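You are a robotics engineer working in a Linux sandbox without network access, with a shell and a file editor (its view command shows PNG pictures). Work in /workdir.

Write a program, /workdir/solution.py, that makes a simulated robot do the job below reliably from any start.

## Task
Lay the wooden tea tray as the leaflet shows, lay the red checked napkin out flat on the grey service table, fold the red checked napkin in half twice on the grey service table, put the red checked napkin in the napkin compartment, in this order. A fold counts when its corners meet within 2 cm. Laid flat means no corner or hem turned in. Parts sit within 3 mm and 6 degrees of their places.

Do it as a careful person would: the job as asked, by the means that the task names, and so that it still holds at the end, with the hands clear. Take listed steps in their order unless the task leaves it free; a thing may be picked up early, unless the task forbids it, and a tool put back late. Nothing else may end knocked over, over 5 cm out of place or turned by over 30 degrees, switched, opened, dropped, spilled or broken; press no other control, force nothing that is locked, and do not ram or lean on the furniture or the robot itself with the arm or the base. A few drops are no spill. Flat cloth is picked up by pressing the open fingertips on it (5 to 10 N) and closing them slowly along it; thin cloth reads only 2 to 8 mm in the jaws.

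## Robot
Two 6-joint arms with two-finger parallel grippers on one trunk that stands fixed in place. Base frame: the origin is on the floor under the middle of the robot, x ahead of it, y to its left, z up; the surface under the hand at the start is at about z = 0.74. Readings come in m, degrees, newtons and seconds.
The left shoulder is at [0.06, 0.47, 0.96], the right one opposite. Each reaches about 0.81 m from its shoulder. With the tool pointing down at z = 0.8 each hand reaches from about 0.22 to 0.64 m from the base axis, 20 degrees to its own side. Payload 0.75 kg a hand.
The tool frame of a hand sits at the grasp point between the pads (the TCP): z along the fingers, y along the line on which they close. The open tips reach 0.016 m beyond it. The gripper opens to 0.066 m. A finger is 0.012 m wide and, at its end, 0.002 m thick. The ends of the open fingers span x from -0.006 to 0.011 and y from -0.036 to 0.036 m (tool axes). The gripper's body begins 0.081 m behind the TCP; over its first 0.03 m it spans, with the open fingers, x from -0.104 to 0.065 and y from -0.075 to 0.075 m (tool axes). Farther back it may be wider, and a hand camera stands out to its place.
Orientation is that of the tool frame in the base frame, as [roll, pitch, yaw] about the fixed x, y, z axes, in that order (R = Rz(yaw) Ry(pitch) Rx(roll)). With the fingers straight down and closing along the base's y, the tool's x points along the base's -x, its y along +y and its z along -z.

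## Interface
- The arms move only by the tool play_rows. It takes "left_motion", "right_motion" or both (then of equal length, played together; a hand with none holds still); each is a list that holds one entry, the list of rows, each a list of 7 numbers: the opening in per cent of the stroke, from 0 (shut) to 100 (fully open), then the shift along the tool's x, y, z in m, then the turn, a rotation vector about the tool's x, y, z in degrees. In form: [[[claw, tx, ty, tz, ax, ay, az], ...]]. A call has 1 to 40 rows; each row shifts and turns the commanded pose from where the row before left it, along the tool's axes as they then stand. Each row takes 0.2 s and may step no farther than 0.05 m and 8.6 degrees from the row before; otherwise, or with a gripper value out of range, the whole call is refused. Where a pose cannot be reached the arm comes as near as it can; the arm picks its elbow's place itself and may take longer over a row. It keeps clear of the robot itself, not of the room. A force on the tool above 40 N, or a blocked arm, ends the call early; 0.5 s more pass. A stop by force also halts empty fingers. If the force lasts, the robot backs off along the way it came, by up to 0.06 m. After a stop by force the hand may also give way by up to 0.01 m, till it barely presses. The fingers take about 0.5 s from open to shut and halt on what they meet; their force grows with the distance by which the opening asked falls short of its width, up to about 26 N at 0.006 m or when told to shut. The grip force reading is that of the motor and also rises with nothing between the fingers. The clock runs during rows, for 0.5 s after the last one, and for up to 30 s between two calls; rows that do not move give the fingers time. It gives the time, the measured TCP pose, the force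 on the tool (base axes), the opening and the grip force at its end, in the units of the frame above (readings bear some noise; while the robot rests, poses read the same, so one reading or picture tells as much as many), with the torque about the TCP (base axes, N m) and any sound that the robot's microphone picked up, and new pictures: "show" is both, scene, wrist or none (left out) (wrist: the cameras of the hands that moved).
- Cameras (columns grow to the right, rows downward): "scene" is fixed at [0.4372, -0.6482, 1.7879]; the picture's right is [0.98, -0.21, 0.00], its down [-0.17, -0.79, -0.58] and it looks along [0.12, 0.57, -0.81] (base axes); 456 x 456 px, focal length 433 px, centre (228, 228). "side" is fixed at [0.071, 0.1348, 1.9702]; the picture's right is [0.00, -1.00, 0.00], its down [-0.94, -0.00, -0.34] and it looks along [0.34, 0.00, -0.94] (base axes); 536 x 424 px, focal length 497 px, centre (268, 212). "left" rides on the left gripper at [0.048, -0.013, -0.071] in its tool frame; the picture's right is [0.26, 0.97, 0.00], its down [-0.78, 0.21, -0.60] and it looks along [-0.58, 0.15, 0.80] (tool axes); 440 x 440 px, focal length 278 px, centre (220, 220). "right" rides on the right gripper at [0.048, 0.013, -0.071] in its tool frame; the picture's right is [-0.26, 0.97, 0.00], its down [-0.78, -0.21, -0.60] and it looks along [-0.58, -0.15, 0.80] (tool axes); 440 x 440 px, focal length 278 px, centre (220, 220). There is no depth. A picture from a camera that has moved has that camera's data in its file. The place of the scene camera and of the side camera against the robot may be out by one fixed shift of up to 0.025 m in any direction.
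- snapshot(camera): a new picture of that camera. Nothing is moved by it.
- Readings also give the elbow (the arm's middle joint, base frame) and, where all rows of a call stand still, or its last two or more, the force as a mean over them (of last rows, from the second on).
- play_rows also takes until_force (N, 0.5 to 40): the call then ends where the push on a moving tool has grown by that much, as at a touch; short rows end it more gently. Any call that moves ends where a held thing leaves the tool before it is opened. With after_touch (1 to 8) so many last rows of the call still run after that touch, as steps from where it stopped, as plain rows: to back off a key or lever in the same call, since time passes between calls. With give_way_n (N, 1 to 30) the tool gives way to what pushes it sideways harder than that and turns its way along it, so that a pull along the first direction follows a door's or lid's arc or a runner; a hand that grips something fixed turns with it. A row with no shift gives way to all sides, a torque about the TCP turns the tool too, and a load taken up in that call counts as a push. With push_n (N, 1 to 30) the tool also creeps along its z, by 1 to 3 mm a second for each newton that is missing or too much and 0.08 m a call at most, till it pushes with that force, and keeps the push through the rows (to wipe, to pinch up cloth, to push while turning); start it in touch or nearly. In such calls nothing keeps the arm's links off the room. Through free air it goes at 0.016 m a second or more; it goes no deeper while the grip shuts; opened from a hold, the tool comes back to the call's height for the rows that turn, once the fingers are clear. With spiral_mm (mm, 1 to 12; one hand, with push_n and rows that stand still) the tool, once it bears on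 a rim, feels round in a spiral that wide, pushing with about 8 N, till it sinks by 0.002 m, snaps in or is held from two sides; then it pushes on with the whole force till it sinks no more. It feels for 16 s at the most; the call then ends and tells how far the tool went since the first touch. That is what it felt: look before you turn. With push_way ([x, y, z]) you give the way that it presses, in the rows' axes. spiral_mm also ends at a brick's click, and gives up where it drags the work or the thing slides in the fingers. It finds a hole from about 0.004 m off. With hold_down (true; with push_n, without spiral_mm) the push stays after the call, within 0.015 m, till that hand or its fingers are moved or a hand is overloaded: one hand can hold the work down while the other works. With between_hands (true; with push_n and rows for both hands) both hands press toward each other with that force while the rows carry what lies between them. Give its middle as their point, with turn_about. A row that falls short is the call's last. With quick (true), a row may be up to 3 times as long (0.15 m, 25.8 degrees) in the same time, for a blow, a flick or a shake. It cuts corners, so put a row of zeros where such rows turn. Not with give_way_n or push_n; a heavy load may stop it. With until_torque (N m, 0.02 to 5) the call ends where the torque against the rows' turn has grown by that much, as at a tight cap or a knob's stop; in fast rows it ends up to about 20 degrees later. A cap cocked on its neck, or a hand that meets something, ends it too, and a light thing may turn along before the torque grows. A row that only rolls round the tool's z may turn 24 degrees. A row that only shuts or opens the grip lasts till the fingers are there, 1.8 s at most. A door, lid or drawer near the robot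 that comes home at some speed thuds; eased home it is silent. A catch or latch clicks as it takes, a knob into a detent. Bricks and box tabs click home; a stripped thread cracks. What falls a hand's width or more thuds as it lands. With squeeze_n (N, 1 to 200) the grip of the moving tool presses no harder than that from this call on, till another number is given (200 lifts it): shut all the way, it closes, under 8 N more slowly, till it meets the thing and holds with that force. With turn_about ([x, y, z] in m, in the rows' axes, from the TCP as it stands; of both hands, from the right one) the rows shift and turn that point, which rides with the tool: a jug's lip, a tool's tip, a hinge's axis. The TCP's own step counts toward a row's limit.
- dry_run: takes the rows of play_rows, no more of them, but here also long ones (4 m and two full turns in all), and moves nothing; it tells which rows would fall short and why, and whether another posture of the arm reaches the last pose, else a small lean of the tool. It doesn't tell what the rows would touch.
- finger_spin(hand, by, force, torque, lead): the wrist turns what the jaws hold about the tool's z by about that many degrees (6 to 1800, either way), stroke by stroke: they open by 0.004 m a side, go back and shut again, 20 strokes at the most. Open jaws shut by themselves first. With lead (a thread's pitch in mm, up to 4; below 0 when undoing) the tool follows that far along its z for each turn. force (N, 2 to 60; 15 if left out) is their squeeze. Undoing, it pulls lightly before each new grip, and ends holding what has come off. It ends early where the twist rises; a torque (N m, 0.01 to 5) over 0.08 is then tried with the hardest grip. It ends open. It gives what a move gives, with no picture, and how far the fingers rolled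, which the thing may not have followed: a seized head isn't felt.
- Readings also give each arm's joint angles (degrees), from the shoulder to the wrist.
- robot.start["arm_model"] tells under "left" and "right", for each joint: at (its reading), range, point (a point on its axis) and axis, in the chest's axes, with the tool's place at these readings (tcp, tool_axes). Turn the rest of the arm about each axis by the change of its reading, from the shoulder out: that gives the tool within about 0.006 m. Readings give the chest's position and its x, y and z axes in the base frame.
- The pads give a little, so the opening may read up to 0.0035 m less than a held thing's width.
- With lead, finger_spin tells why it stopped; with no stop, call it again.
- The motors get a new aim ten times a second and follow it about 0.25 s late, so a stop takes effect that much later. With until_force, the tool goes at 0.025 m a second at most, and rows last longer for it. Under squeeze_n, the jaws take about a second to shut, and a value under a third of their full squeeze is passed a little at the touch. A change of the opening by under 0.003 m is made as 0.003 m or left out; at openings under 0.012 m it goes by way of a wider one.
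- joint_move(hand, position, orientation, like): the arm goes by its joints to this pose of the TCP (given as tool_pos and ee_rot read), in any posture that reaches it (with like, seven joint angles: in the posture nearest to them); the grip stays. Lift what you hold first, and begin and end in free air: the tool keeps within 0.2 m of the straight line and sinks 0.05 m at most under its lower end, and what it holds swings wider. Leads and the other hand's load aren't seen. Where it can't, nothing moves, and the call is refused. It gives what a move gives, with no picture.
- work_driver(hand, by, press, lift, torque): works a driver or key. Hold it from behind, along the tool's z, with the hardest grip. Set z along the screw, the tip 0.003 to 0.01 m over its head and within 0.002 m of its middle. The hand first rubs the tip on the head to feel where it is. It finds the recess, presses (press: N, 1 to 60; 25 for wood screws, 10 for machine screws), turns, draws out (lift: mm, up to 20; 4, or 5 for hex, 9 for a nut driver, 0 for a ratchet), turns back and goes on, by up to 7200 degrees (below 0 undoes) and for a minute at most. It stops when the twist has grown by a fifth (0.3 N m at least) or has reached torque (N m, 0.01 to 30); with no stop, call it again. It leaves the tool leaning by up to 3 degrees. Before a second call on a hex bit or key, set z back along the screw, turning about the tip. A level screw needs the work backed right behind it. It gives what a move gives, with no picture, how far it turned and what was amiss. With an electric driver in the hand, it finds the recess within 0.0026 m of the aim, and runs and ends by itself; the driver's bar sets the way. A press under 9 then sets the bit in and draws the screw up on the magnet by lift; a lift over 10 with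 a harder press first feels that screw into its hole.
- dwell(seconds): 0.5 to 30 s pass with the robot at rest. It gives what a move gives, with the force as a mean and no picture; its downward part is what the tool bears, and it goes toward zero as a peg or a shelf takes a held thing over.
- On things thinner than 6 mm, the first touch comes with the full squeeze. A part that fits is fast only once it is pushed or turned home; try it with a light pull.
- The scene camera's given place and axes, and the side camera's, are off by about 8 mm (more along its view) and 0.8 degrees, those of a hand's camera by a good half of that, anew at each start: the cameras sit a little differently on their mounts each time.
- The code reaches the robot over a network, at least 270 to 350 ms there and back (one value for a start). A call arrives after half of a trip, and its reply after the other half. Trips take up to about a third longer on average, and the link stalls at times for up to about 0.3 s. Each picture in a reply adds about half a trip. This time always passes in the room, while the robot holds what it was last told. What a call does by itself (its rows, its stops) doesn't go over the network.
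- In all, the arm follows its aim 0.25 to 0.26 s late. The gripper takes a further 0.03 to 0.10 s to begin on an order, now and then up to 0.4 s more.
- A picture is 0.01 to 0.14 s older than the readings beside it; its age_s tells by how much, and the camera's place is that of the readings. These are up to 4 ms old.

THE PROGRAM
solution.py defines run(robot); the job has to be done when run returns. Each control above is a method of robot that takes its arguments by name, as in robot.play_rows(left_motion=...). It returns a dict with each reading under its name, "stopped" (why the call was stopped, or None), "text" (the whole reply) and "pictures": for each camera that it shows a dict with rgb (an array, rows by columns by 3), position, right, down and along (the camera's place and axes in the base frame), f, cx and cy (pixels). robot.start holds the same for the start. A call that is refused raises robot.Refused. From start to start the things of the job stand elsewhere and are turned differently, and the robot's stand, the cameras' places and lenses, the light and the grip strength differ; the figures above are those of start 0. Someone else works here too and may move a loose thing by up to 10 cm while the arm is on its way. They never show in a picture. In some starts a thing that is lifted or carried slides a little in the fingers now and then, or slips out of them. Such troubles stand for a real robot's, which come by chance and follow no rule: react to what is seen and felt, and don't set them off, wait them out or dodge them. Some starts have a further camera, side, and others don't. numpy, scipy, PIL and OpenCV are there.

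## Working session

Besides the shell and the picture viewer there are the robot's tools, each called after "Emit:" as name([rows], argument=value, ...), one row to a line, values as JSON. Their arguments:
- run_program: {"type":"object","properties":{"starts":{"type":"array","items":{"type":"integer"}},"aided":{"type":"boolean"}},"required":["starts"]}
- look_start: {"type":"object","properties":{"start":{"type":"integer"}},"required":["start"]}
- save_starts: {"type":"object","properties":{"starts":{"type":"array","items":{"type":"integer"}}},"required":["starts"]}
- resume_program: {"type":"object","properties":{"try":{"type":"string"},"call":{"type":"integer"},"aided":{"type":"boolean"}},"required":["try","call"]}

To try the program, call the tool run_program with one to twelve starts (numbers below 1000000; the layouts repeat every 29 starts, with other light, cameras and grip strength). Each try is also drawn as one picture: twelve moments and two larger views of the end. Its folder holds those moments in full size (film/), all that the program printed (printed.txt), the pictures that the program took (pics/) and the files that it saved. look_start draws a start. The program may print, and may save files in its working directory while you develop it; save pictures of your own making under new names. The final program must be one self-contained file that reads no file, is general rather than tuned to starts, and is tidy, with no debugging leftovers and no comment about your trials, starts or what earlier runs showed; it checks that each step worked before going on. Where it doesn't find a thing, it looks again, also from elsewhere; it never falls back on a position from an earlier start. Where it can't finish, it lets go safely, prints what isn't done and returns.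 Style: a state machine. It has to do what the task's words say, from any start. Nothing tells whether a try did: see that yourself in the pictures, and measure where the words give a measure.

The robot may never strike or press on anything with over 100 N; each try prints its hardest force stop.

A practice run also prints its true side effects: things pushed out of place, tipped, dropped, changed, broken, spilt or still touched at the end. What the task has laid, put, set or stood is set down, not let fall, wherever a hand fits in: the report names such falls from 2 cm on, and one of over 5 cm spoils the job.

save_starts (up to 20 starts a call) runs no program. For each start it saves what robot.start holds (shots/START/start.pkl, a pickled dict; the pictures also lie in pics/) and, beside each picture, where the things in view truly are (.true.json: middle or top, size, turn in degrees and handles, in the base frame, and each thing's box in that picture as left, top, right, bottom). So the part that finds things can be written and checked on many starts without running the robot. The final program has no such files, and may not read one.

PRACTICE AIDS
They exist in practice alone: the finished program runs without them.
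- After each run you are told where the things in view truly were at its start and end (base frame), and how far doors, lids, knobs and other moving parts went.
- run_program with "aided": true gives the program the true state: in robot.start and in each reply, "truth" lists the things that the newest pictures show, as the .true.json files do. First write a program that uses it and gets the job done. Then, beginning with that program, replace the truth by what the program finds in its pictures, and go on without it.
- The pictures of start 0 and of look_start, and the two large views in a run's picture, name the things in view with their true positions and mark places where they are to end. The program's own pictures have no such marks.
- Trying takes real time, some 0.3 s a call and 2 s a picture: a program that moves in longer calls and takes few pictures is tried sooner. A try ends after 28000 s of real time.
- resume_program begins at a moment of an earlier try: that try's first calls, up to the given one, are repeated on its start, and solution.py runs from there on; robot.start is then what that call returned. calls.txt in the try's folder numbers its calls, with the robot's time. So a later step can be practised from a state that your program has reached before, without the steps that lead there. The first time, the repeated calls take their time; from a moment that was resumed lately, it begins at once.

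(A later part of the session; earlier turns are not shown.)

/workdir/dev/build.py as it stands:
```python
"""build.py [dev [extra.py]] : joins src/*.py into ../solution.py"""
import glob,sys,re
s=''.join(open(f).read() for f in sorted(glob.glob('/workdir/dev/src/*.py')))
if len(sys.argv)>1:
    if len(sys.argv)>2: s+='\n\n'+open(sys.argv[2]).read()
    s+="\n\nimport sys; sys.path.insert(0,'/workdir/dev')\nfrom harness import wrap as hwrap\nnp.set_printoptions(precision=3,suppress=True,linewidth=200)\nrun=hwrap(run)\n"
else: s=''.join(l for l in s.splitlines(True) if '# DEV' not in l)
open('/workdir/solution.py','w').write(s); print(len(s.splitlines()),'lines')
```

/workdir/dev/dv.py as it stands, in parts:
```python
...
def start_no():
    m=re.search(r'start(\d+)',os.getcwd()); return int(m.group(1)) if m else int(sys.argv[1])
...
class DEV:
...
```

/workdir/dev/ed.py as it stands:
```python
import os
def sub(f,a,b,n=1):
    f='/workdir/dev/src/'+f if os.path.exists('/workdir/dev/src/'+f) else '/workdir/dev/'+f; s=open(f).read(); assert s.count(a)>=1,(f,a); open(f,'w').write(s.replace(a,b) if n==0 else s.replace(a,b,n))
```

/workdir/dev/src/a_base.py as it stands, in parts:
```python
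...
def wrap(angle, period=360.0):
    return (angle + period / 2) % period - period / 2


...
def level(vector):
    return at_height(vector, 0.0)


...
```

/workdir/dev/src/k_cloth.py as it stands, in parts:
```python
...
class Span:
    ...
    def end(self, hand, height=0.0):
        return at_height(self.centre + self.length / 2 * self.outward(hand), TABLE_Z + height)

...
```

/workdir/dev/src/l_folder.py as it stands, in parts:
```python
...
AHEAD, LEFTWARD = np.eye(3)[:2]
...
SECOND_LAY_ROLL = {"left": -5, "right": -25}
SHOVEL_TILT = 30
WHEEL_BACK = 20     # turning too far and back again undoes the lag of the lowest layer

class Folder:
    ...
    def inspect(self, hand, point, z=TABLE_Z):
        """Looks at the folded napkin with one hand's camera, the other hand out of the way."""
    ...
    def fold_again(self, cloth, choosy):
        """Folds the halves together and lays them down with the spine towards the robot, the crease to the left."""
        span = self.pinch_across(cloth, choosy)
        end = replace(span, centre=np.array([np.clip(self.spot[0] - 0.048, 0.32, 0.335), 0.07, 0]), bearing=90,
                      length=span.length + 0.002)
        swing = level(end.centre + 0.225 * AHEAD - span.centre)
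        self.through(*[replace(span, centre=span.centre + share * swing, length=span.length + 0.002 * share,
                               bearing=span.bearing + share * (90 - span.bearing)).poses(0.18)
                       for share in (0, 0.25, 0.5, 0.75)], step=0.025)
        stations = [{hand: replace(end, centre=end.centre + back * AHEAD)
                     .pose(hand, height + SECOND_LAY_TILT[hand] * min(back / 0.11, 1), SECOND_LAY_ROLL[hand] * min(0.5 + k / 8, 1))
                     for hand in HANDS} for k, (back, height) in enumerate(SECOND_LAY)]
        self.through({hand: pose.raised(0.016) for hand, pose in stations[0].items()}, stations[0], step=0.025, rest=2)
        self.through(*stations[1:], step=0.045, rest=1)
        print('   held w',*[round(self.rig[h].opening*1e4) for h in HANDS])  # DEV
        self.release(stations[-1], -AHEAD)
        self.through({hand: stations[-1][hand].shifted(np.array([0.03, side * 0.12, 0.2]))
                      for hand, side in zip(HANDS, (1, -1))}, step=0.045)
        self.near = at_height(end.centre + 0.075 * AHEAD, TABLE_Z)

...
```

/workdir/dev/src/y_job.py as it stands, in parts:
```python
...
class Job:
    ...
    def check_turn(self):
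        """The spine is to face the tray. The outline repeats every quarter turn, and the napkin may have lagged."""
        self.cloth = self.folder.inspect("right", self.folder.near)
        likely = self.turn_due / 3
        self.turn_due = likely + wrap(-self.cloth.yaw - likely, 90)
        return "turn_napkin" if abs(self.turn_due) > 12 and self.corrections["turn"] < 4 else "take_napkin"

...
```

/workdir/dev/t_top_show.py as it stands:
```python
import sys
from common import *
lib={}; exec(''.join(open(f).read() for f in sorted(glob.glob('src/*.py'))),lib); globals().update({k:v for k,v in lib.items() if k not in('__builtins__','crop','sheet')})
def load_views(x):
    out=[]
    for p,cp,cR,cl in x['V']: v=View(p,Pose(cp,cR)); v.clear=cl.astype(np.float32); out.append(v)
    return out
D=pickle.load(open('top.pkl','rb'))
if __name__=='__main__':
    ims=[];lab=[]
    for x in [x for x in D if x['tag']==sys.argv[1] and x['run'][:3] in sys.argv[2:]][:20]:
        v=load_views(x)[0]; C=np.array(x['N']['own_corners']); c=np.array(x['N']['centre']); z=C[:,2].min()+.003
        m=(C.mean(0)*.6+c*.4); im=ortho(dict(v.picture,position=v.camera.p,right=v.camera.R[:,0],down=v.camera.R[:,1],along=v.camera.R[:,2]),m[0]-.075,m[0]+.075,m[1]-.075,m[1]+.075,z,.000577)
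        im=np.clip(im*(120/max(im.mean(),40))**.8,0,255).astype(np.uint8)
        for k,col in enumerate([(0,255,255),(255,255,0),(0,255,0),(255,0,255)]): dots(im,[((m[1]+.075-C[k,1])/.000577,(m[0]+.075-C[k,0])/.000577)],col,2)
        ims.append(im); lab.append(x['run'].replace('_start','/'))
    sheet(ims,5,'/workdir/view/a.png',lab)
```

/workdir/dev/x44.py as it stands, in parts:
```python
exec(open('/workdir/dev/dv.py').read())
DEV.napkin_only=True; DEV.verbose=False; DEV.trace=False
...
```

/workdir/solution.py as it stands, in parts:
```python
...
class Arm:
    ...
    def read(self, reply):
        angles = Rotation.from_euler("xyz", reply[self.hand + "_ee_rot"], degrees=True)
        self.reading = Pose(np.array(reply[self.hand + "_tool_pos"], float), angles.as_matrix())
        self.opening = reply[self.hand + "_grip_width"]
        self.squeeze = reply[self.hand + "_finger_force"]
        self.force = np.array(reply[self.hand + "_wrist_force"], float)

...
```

```bash
cd /workdir/runs; for d in 041_start231 041_start221 041_start209 044_start221 040_start227 040_start229 040_start214 040_start231; do echo == $d; grep -E "saw|drag|:" $d/out.txt | head -14 | cut -c1-170; done
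```

```text
== 041_start231
  saw10 c 479,4 yaw 12 size 336,330 sides 326,320,322,324 area 0.993 hid 0.02 | T c 478,5 top 6 open 1.0 sides 323,323,323,323
   drag left -131,135 0 by 25,25
   drag right -111,-135 -20 by -40,8
  saw10 c 467,-13 yaw 7 size 326,323 sides 319,300,293,324 area 0.939 hid 0.02 | T c 461,-11 top 12 open 0.99 sides 318,315,279,324
   drag left 111,135 20 by 28,-1
   drag right -131,-135 -20 by -29,6
  saw6 c 451,-23 yaw 4 size 312,314 sides 311,277,273,316 area 0.854 hid 0.00 | T c 444,-27 top 17 open 0.91 sides 308,296,246,315
   drag left 111,135 20 by 38,18
   drag right -131,-135 -10 by -16,4
  saw10 c 449,-28 yaw 3 size 311,307 sides 312,269,269,310 area 0.829 hid 0.00 | T c 441,-33 top 24 open 0.88 sides 310,292,236,315
   drag left 111,135 20 by 36,28
   drag right 131,-86 30 by 46,13
  saw6 c 484,-14 yaw 4 size 313,320 sides 313,293,274,323 area 0.884 hid 0.00 | T c 478,-17 top 16 open 0.93 sides 311,301,278,322
check_flat: the napkin doesn't lie flat
== 041_start221
  saw10 c 391,64 yaw -27 size 344,330 sides 327,322,289,299 area 0.967 hid 0.02 | T c 394,62 top 31 open 1.0 sides 322,318,308,309
   drag left 111,135 10 by -23,56
   drag right 131,-111 20 by 79,16
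  saw6 c 424,71 yaw -7 size 325,332 sides 302,323,326,316 area 0.946 hid 0.00 | T c 423,72 top 14 open 0.99 sides 302,321,322,314
   drag left 131,135 0 by 1,3
   drag right -131,-135 0 by 8,-38
  saw6 c 415,53 yaw 0 size 332,327 sides 326,323,322,319 area 0.980 hid 0.00 | T c 417,55 top 4 open 1.0 sides 323,321,321,318
  saw2 c 374,64 yaw -0 size 168,329 sides 165,329,163,315 area 0.498 hid 0.00 | T c 372,63 top 14 open 0.53 -7,9 | -3,6
  saw2 c 405,79 yaw -3 size 163,169 sides 152,165,162,164 area 0.244 hid 0.00 | T c 402,77 top 30 open 0.27 -6,6 | 6,4 | -2,-3 MAX 12
  saw2 c 373,73 yaw 0 size 167,162 sides 164,148,163,162 area 0.237 hid 0.00 | T c 373,74 top 34 open 0.26 -7,-7 | -4,6 | 3,-2 MAX 13
  saw2 c 373,-261 yaw -1 size 165,162 sides 169,153,155,160 area 0.224 hid 0.00 | T c 375,-259 top 43 open 0.25 -8,0 | 7,0 | 3,1 MAX 18
== 041_start209
  saw10 c 380,51 yaw -3 size 335,329 sides 324,323,327,323 area 0.996 hid 0.01 | T c 382,54 top 2 open 1.0 sides 323,323,323,323
   drag left 131,135 0 by 34,1
   drag right 131,-111 20 by 41,1
  saw6 c 414,49 yaw -2 size 336,328 sides 324,326,327,323 area 0.995 hid 0.00 | T c 417,53 top 2 open 1.0 sides 322,324,323,321
  saw2 c 373,58 yaw 0 size 166,336 sides 165,339,146,312 area 0.499 hid 0.00 | T c 376,59 top 18 open 0.52 -8,14 | -8,12
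  saw3 c 431,106 yaw -1 size 220,216 sides 170,162,156,194 area 0.322 hid 0.00 | T c 418,115 top 33 open 0.35 -168,-28 | -131,60 | -25,-93 MAX 170
check_second_fold: the napkin doesn't lie folded twice
  saw3 c 430,105 yaw -1 size 220,216 sides 182,155,157,199 area 0.323 hid 0.00 | T c 418,115 top 33 open 0.35 -168,-28 | -131,60 | -25,-93 MAX 170
check_second_fold: the napkin doesn't lie folded twice
  saw3 c 431,105 yaw -1 size 220,217 sides 180,158,157,196 area 0.323 hid 0.00 | T c 418,115 top 33 open 0.35 -168,-28 | -131,60 | -25,-93 MAX 170
check_second_fold: the napkin doesn't lie folded twice
Not done: fold the napkin twice; put the napkin in its compartment
== 044_start221
  saw10 c 391,64 yaw -27 size 343,330 sides 328,318,295,299 area 0.963 hid 0.04 | T c 394,62 top 31 open 1.0 sides 322,318,308,309
   drag left 111,135 10 by -22,55
   drag right 131,-111 20 by 80,15
  saw6 c 427,70 yaw -7 size 325,332 sides 301,323,326,315 area 0.945 hid 0.00 | T c 426,71 top 15 open 0.99 sides 300,321,322,314
   drag left 131,135 0 by 1,5
   drag right -131,-135 0 by 5,-37
  saw6 c 418,53 yaw 0 size 327,327 sides 325,323,323,319 area 0.975 hid 0.00 | T c 419,54 top 3 open 1.0 sides 323,322,321,318
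  saw2 c 375,63 yaw 1 size 169,327 sides 164,330,160,313 area 0.496 hid 0.00 | T c 374,61 top 15 open 0.52 -7,7 | -2,5
  saw2 c 392,61 yaw -4 size 186,129 sides 189,99,164,107 area 0.193 hid 0.00 | T c 384,67 top 55 open 0.2 0,17 | 0,0 | -7,-6 MAX 24
check_second_fold: the napkin doesn't lie folded twice
  saw2 c 394,61 yaw -4 size 192,128 sides 193,102,167,113 area 0.198 hid 0.00 | T c 384,67 top 55 open 0.2 0,17 | 0,0 | -7,-6 MAX 24
check_second_fold: the napkin doesn't lie folded twice
  saw2 c 394,62 yaw -4 size 192,129 sides 190,102,164,110 area 0.197 hid 0.00 | T c 384,67 top 55 open 0.2 0,17 | 0,0 | -7,-6 MAX 24
check_second_fold: the napkin doesn't lie folded twice
== 040_start227
  saw6 c 426,54 yaw -19 size 342,334 sides 331,324,323,325 area 0.989 hid 0.00 | T c 435,51 top 15 open 1.0 sides 320,320,323,323
   drag left -91,135 0 by -100,-53
   drag right -111,-135 0 by -26,-69
  saw8 c 377,18 yaw -3 size 326,330 sides 314,315,321,324 area 0.971 hid 0.00 | T c 378,19 top 9 open 1.0 sides 311,317,321,324
  saw8 c 378,17 yaw -3 size 328,330 sides 312,315,321,323 area 0.968 hid 0.00 | T c 377,19 top 9 open 1.0 sides 310,317,321,322
   drag left -131,135 -20 by -16,22
   drag right -111,-135 0 by -3,14
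  saw8 c 363,34 yaw -3 size 331,329 sides 321,312,321,323 area 0.966 hid 0.00 | T c 365,36 top 7 open 1.0 sides 316,313,321,322
   drag left 131,135 0 by 6,20
   drag right 131,-135 10 by 13,19
  saw8 c 372,43 yaw 0 size 330,329 sides 322,313,320,324 area 0.974 hid 0.00 | T c 373,46 top 6 open 1.0 sides 318,313,320,324
  saw2 c 374,64 yaw 0 size 170,329 sides 162,331,158,314 area 0.499 hid 0.00 | T c 376,63 top 15 open 0.52 -2,7 | -2,13
  saw2 c 387,73 yaw 0 size 168,167 sides 154,165,163,156 area 0.246 hid 0.00 | T c 385,73 top 26 open 0.26 21,4 | 10,6 | -2,-4 MAX 24
  saw2 c 315,26 yaw 2 size 165,169 sides 158,155,163,160 area 0.241 hid 0.00 | T c 318,24 top 27 open 0.27 -6,19 | -4,8 | 4,-1 MAX 22
== 040_start229
  saw6 c 465,55 yaw -25 size 329,333 sides 317,298,322,325 area 0.977 hid 0.01 | T c 466,53 top 38 open 1.0 sides 316,313,321,324
find_parts: the lid is not in sight
find_parts: the lid is not in sight
find_parts: the lid is not in sight
  saw10 c 466,53 yaw -24 size 330,329 sides 319,292,324,323 area 0.974 hid 0.03 | T c 466,53 top 38 open 1.0 sides 316,313,321,324
   drag left -131,135 0 by -54,-24
   drag right -131,-135 0 by 45,-77
  saw6 c 452,26 yaw -7 size 331,325 sides 325,305,308,325 area 0.939 hid 0.00 | T c 454,27 top 14 open 0.98 sides 322,306,305,324
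   drag left 131,135 20 by 5,38
   drag right -131,-135 0 by 19,-12
  saw6 c 479,50 yaw 3 size 333,327 sides 324,313,325,324 area 0.977 hid 0.00 | T c 480,50 top 5 open 1.0 sides 321,313,322,323
   drag left -131,135 0 by 0,5
   drag right -131,-135 0 by -13,-7
  saw6 c 474,45 yaw 1 size 333,329 sides 325,320,326,325 area 0.985 hid 0.00 | T c 474,44 top 3 open 1.0 sides 322,319,322,323
== 040_start214
== 040_start231
  saw10 c 478,5 yaw 12 size 335,330 sides 325,320,320,323 area 0.994 hid 0.02 | T c 478,5 top 6 open 1.0 sides 323,323,323,323
  saw10 c 479,4 yaw 12 size 337,329 sides 326,320,321,324 area 0.992 hid 0.03 | T c 478,5 top 6 open 1.0 sides 323,323,323,323
   drag left 131,135 20 by 29,19
   drag right -111,-135 -20 by -40,59
  saw6 c 472,42 yaw 3 size 327,321 sides 316,306,312,324 area 0.900 hid 0.00 | T c 472,37 top 5 open 0.94 sides 313,304,309,321
   drag left -131,135 0 by 0,32
   drag right 131,-135 30 by 7,2
  saw8 c 471,46 yaw 0 size 324,326 sides 321,320,322,321 area 0.952 hid 0.00 | T c 471,47 top 5 open 0.99 sides 317,318,319,318
   drag left -131,135 0 by 0,4
   drag right 131,-135 30 by 3,-2
  saw6 c 472,46 yaw 0 size 326,326 sides 321,321,322,323 area 0.954 hid 0.00 | T c 472,47 top 5 open 1.0 sides 318,319,319,319
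   drag left -131,135 0 by -2,4
   drag right 131,-135 30 by 3,-1
  saw6 c 475,46 yaw 0 size 325,327 sides 320,321,322,323 area 0.956 hid 0.01 | T c 474,46 top 4 open 1.0 sides 317,320,319,320grep: 040_start214/out.txt: No such file or directory
```

```bash
cd /workdir/dev; cat t_w.py; cat t_flat2.py | head -40; grep -c . /workdir/runs/040_start231/out.txt; grep -vE "^STATE" /workdir/runs/040_start231/out.txt | tail -32 | cut -c1-170
```

```text
from common import *
import sys
ims=[];lab=[]
for a in sys.argv[1:]:
    d,t,c,k=a.split(':'); L=readlog(d.replace('/','_start')); es=[e for e in L if e['tag']==t and c in e['pictures']]
    for j in k.split(','):
        im=es[int(j)]['pictures'][c]['rgb']; ims.append(np.clip(im*(110/max(im.mean(),40))**.7,0,255).astype(np.uint8)); lab.append(f'{d} {t} {j}')
sheet(ims,3,'/workdir/view/a.png',lab)
import sys,glob,re
rows=[]
for run in sys.argv[1:]:
    for d in sorted(glob.glob(f'/workdir/runs/{run}_start*')):
        o=open(d+'/out.txt').read()
        i=o.find('   end left')
        if i<0 or 'lower layer' in o or 'fold_once:' in o: continue
        m=re.findall(r'sides (\S+) area (\S+) hid \S+ \| T c \S+ top (\d+) open \S+ sides (\S+)',o[:i])[-1]
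        f1=re.findall(r'top (\d+) open \S+ (-?\d+,-?\d+ \| -?\d+,-?\d+)\n',o); mx=re.findall(r'MAX (\d+)',o)
        rows.append((sum(323-int(x) for x in m[3].split(',')),d[-12:].replace('_start',':'),m[0],m[1],m[3],'top',m[2],'F1',f1[0][1] if f1 else '',mx[:1],mx[-1:],o.count('drag left')))
for r in sorted(rows): print(*r)
178
   shut w 20 0 drift -0.6 -1.1
fold_once: a pinch hasn't taken the napkin as it should
  saw6 c 471,46 yaw 2 size 319,325 sides 314,321,304,324 area 0.932 hid 0.00 | T c 469,47 top 15 open 0.98 sides 311,320,302,323
  saw6 c 471,46 yaw 2 size 318,325 sides 314,321,303,324 area 0.930 hid 0.00 | T c 469,47 top 15 open 0.98 sides 311,320,302,323
   drag left 131,135 20 by 14,-2
   drag right 131,-135 30 by 14,-2
  saw6 c 477,45 yaw 1 size 328,324 sides 321,323,315,323 area 0.959 hid 0.01 | T c 475,45 top 9 open 1.0 sides 318,321,313,320
   drag left -131,135 0 by 0,7
   drag right -131,-135 0 by -9,5
  saw8 c 476,48 yaw 0 size 328,326 sides 320,319,319,322 area 0.961 hid 0.00 | T c 475,47 top 4 open 1.0 sides 317,319,317,320
   end left reach 5.5 strip 3.0 offset 6.3 1
   end right reach 16.5 strip 25.0 offset -4.5 1
   land -2.3 0.4
   shut w 24 24 drift 2.0 -0.8
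  saw2 c 394,62 yaw 1 size 173,323 sides 164,324,161,306 area 0.491 hid 0.01 | T c 394,62 top 16 open 0.52 -10,1 | 3,1
   end left reach 0.0 strip 19.0 offset -1.0 1
   end right reach 12.5 strip 13.5 offset -0.2 1
   land -0.2 1.4
   balanced -0.5 2.0 along 0.4 2.1 (4, 22)
   shut w 24 24 drift -0.1 0.4
   stripes 18,-24
   held w 20 28
  saw2 c 403,72 yaw -2 size 166,170 sides 141,172,164,158 area 0.245 hid 0.00 | T c 399,71 top 29 open 0.27 2,1 | -1,17 | -1,-6 MAX 17
  tray 0.66 [[0.3, 1.6, 0.4], [2.3, 1.6, 0.5]]
  saw2 c 435,28 yaw -1 size 159,168 sides 157,140,161,163 area 0.233 hid 0.00 | T c 433,31 top 33 open 0.27 -4,2 | -14,2 | 6,-1 MAX 14
   shovel True gap 21 fw -7 [-0.   -0.07 -1.  ] [-0.   -1.    0.07]
   in [ 7.4 13.1  0.8]
   spine w 24
  saw2 c 426,-309 yaw -2 size 158,162 sides 157,148,155,162 area 0.229 hid 0.00 | T c 423,-308 top 35 open 0.25 2,-3 | 2,18 | 2,1 MAX 22
  in box 3,-8 tray -2,0
  beyond -17,-26 folded True
Done.
```

```bash
cd /workdir/dev; python3 t_w.py 040/231:check_flat:left:0,3,-1 040/231:check_flat:right:0,3,-1; python3 t_flat2.py 035 036 037 038 040 041 044 | cut -c1-150 | awk 'NR%2==0 || NR>60'
```

```text
-1 037:203 324,323,324,316 0.984 323,323,324,323 top 2 F1 -8,6 | -4,5 ['16'] ['9'] 0
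-1 041:203 324,323,324,319 0.986 323,323,324,323 top 2 F1 -7,5 | -2,5 ['8'] ['14'] 0
-1 044:207 325,324,324,325 0.993 323,323,323,324 top 1 F1 -5,5 | -1,6 ['6'] ['7'] 1
0 037:206 325,324,325,324 0.995 323,323,323,323 top 1 F1 -6,6 | -3,6 ['11'] ['16'] 1
1 038:207 325,325,325,324 0.991 323,323,322,323 top 1 F1 -8,4 | -1,4 ['8'] ['14'] 1
1 044:204 326,323,325,324 0.995 322,323,323,323 top 2 F1 -8,5 | -2,5 ['17'] ['17'] 0
2 037:211 323,323,324,327 0.992 321,323,322,324 top 1 F1 -5,4 | -2,4 ['10'] ['8'] 1
2 041:209 324,326,327,323 0.995 322,324,323,321 top 2 F1 -8,14 | -8,12 ['170'] ['170'] 1
3 040:217 320,323,326,325 0.985 320,323,323,323 top 2 F1 -10,4 | 3,4 ['16'] ['8'] 1
3 041:224 322,326,326,325 0.993 319,324,323,323 top 1 F1 -5,6 | -5,6 ['14'] ['16'] 1
4 038:209 325,324,325,321 0.993 322,323,323,320 top 2 F1 -10,5 | 0,5 ['11'] ['14'] 1
5 044:206 327,325,321,322 0.990 323,323,319,322 top 4 F1 -5,6 | 1,5 ['15'] ['10'] 1
6 037:209 326,325,325,320 0.988 323,324,322,317 top 2 F1 -10,4 | 2,3 ['15'] ['12'] 1
6 040:229 325,320,326,325 0.985 322,319,322,323 top 3 F1 -8,5 | -3,11 ['10'] ['12'] 3
6 041:217 320,324,326,323 0.985 319,323,322,322 top 5 F1 -10,5 | -3,6 ['13'] ['22'] 1
7 035:188 320,324,325,324 0.986 319,323,321,322 top 4 F1 -6,7 | -1,7 ['45'] ['42'] 2
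7 037:210 322,318,318,324 0.977 323,320,318,324 top 2 F1 -4,4 | 2,7 ['15'] ['18'] 1
8 /035:25 319,323,324,321 0.980 317,321,322,324 top 1 F1 -6,6 | -2,9 ['8'] ['10'] 1
8 036:130 321,324,324,325 0.985 317,323,321,323 top 3 F1 -10,5 | -3,5 ['16'] ['21'] 2
8 044:217 320,324,326,322 0.983 319,323,322,320 top 5 F1 -13,4 | 3,3 ['18'] ['19'] 1
8 044:230 323,322,322,321 0.973 321,322,320,321 top 2 F1 -8,4 | -1,5 ['19'] ['16'] 1
9 035:179 319,318,323,323 0.964 320,319,322,322 top 3 F1 -8,4 | -6,9 ['36'] ['31'] 3
9 040:221 326,323,322,319 0.973 324,321,320,318 top 3 F1 -9,8 | -1,5 ['12'] ['17'] 2
9 044:218 325,319,319,321 0.983 323,320,317,323 top 6 F1 -9,3 | 1,6 ['19'] ['32'] 1
10 037:207 323,325,317,322 0.988 322,323,317,320 top 3 F1 -9,4 | -4,2 ['30'] ['28'] 2
10 038:210 324,320,318,326 0.976 322,319,318,323 top 2 F1 -6,2 | 0,5 ['9'] ['6'] 1
10 040:218 325,320,318,320 0.979 323,319,317,323 top 7 F1 -10,2 | 2,6 ['10'] ['13'] 1
10 044:212 325,318,322,326 0.988 322,318,319,323 top 6 F1 -7,1 | 0,5 ['14'] ['18'] 1
11 035:192 327,319,324,319 0.981 323,320,321,317 top 3 F1 -7,12 | -1,7 ['22'] ['16'] 2
12 /035:38 322,316,322,326 0.984 322,316,318,324 top 7 F1 -8,1 | 4,5 ['205'] ['194'] 1
12 037:205 324,320,315,323 0.981 322,321,314,323 top 5 F1 -6,3 | 3,6 ['10'] ['10'] 1
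13 /036:38 320,317,324,325 0.984 321,316,319,323 top 8 F1 -6,2 | 2,5 ['11'] ['13'] 1
14 038:169 314,320,323,324 0.977 314,319,321,324 top 6 F1 -6,4 | -1,7 ['15'] ['8'] 1
15 041:212 321,317,322,327 0.983 318,317,319,323 top 6 F1 -7,1 | 5,5 ['15'] ['13'] 1
16 036:179 320,318,321,321 0.972 317,318,320,321 top 4 F1 -7,2 | 0,5 ['14'] ['19'] 2
17 /035:46 321,316,321,323 0.977 318,315,319,323 top 4 F1 -7,0 | -1,4 ['5'] ['13'] 2
17 035:169 314,321,321,325 0.979 315,319,319,322 top 7 F1 -1,3 | 1,7 ['22'] ['19'] 2
17 035:202 319,316,325,325 0.967 315,313,323,324 top 11 F1 -7,-2 | 2,4 ['9'] ['7'] 2
17 040:227 322,313,320,324 0.974 318,313,320,324 top 6 F1 -2,7 | -2,13 ['24'] ['9'] 3
17 040:228 315,322,324,323 0.978 312,317,322,324 top 2 F1 -5,2 | -1,7 ['11'] ['12'] 1
19 036:134 323,315,320,318 0.945 321,317,316,319 top 4 F1 -9,2 | -1,1 ['13'] ['18'] 4
21 037:214 313,314,322,324 0.962 312,314,321,324 top 6 F1 -3,7 | 1,12 ['11'] ['13'] 1
28 041:231 319,312,317,322 0.942 317,312,314,321 top 7 F1 -6,-5 | 6,1 ['43'] ['40'] 8
```

View /workdir/view/a.png

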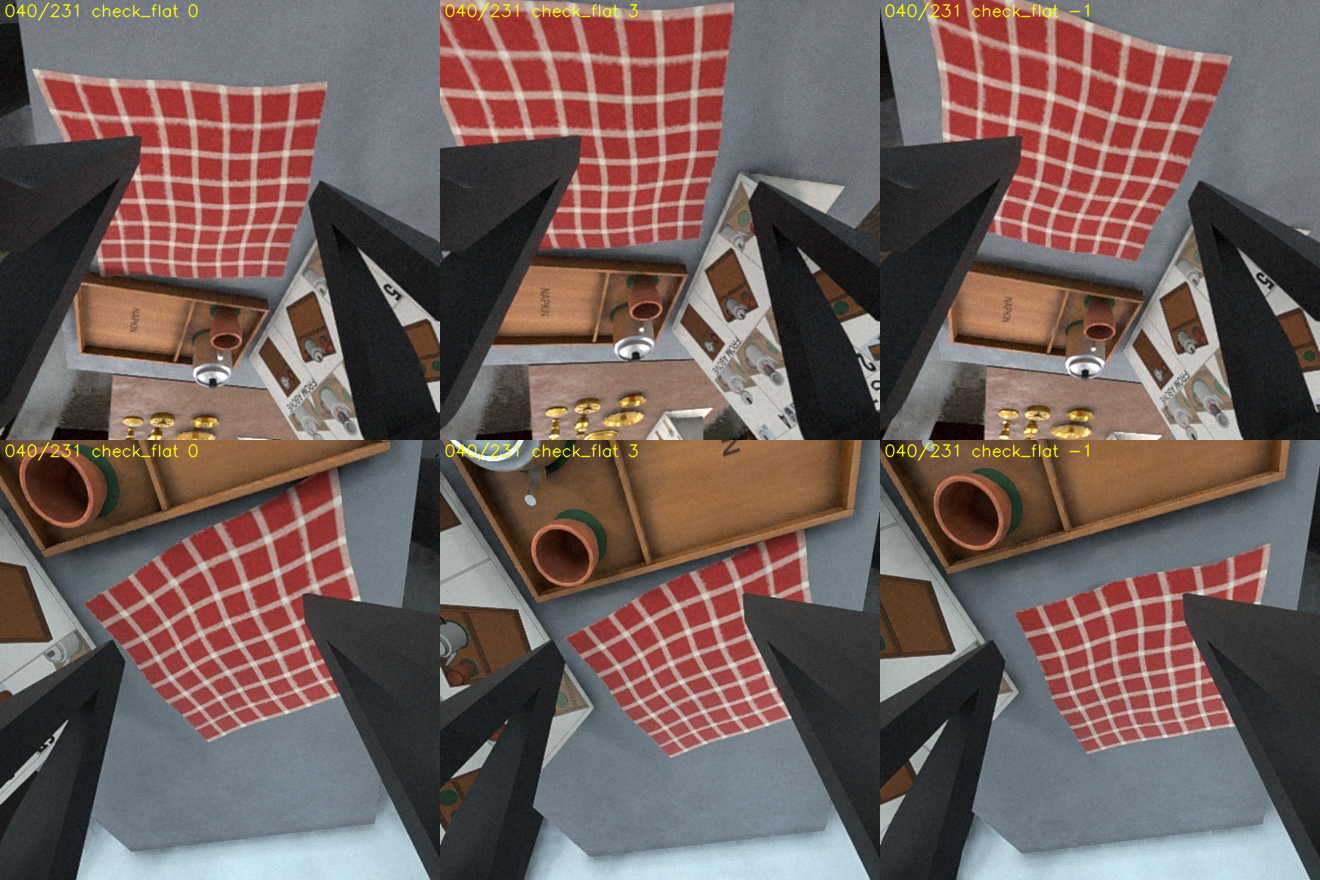

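```bash
cd /workdir/dev; cat > p1.py <<'EOF'
from ed import sub
sub('l_folder.py','''SHOVEL_TILT = 30
''','''SECOND_LAY_DRIFT = 0.028    # draws the upper layers towards the open side, where the lowest one tends to stick out
SHOVEL_TILT = 30
''')
sub('l_folder.py','''        swing = level(end.centre + 0.225 * AHEAD - span.centre)
''','''        swing = level(end.centre + 0.225 * AHEAD + SECOND_LAY_DRIFT * LEFTWARD - span.centre)
''')
sub('l_folder.py','''        stations = [{hand: replace(end, centre=end.centre + back * AHEAD)
''','''        stations = [{hand: replace(end, centre=end.centre + back * AHEAD + SECOND_LAY_DRIFT * min(back / 0.07, 1) * LEFTWARD)
''')
sub('y_job.py','''        """The spine is to face the tray. The outline repeats every quarter turn, and the napkin may have lagged."""
        self.cloth = self.folder.inspect("right", self.folder.near)
        likely = self.turn_due / 3
        self.turn_due = likely + wrap(-self.cloth.yaw - likely, 90)
''','''        """The spine is to face the tray."""
        self.cloth = self.folder.inspect("right", self.folder.near)
        self.turn_due = -self.cloth.yaw
''')
EOF
python3 p1.py; grep -n "turn_due\|turn_napkin" src/y_job.py
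cat > x45.py <<'EOF'
exec(open('/workdir/dev/dv.py').read())
DEV.napkin_only=True; DEV.verbose=False; DEV.trace=False
STARTS=[203,207,210,212,217,218,221,224,230,213,204,206]
K=STARTS.index(start_no())
SECOND_LAY_DRIFT=[.02,.03][K%2]; print('V',SECOND_LAY_DRIFT)
EOF
python3 build.py dev x45.py
```

```text
52:        self.corrections, self.steps_done, self.turn_due = Counter(), 0, 0.0
170:        self.steps_done, self.turn_due = 3, 90 - self.cloth.yaw
173:        return "turn_napkin"
175:    def turn_napkin(self):
177:        self.folder.wheel(self.cloth, self.turn_due)
183:        self.turn_due = -self.cloth.yaw
184:        return "turn_napkin" if abs(self.turn_due) > 12 and self.corrections["turn"] < 4 else "take_napkin"
222:                 "fold_again": "check_first_fold", "turn_napkin": "check_turn", "take_napkin": "check_turn",
2011 lines
```

```bash
cd /workdir/dev; python3 t_top_data.py 044; python3 t_top_show.py check_napkin 041 040
```

```text
232
```

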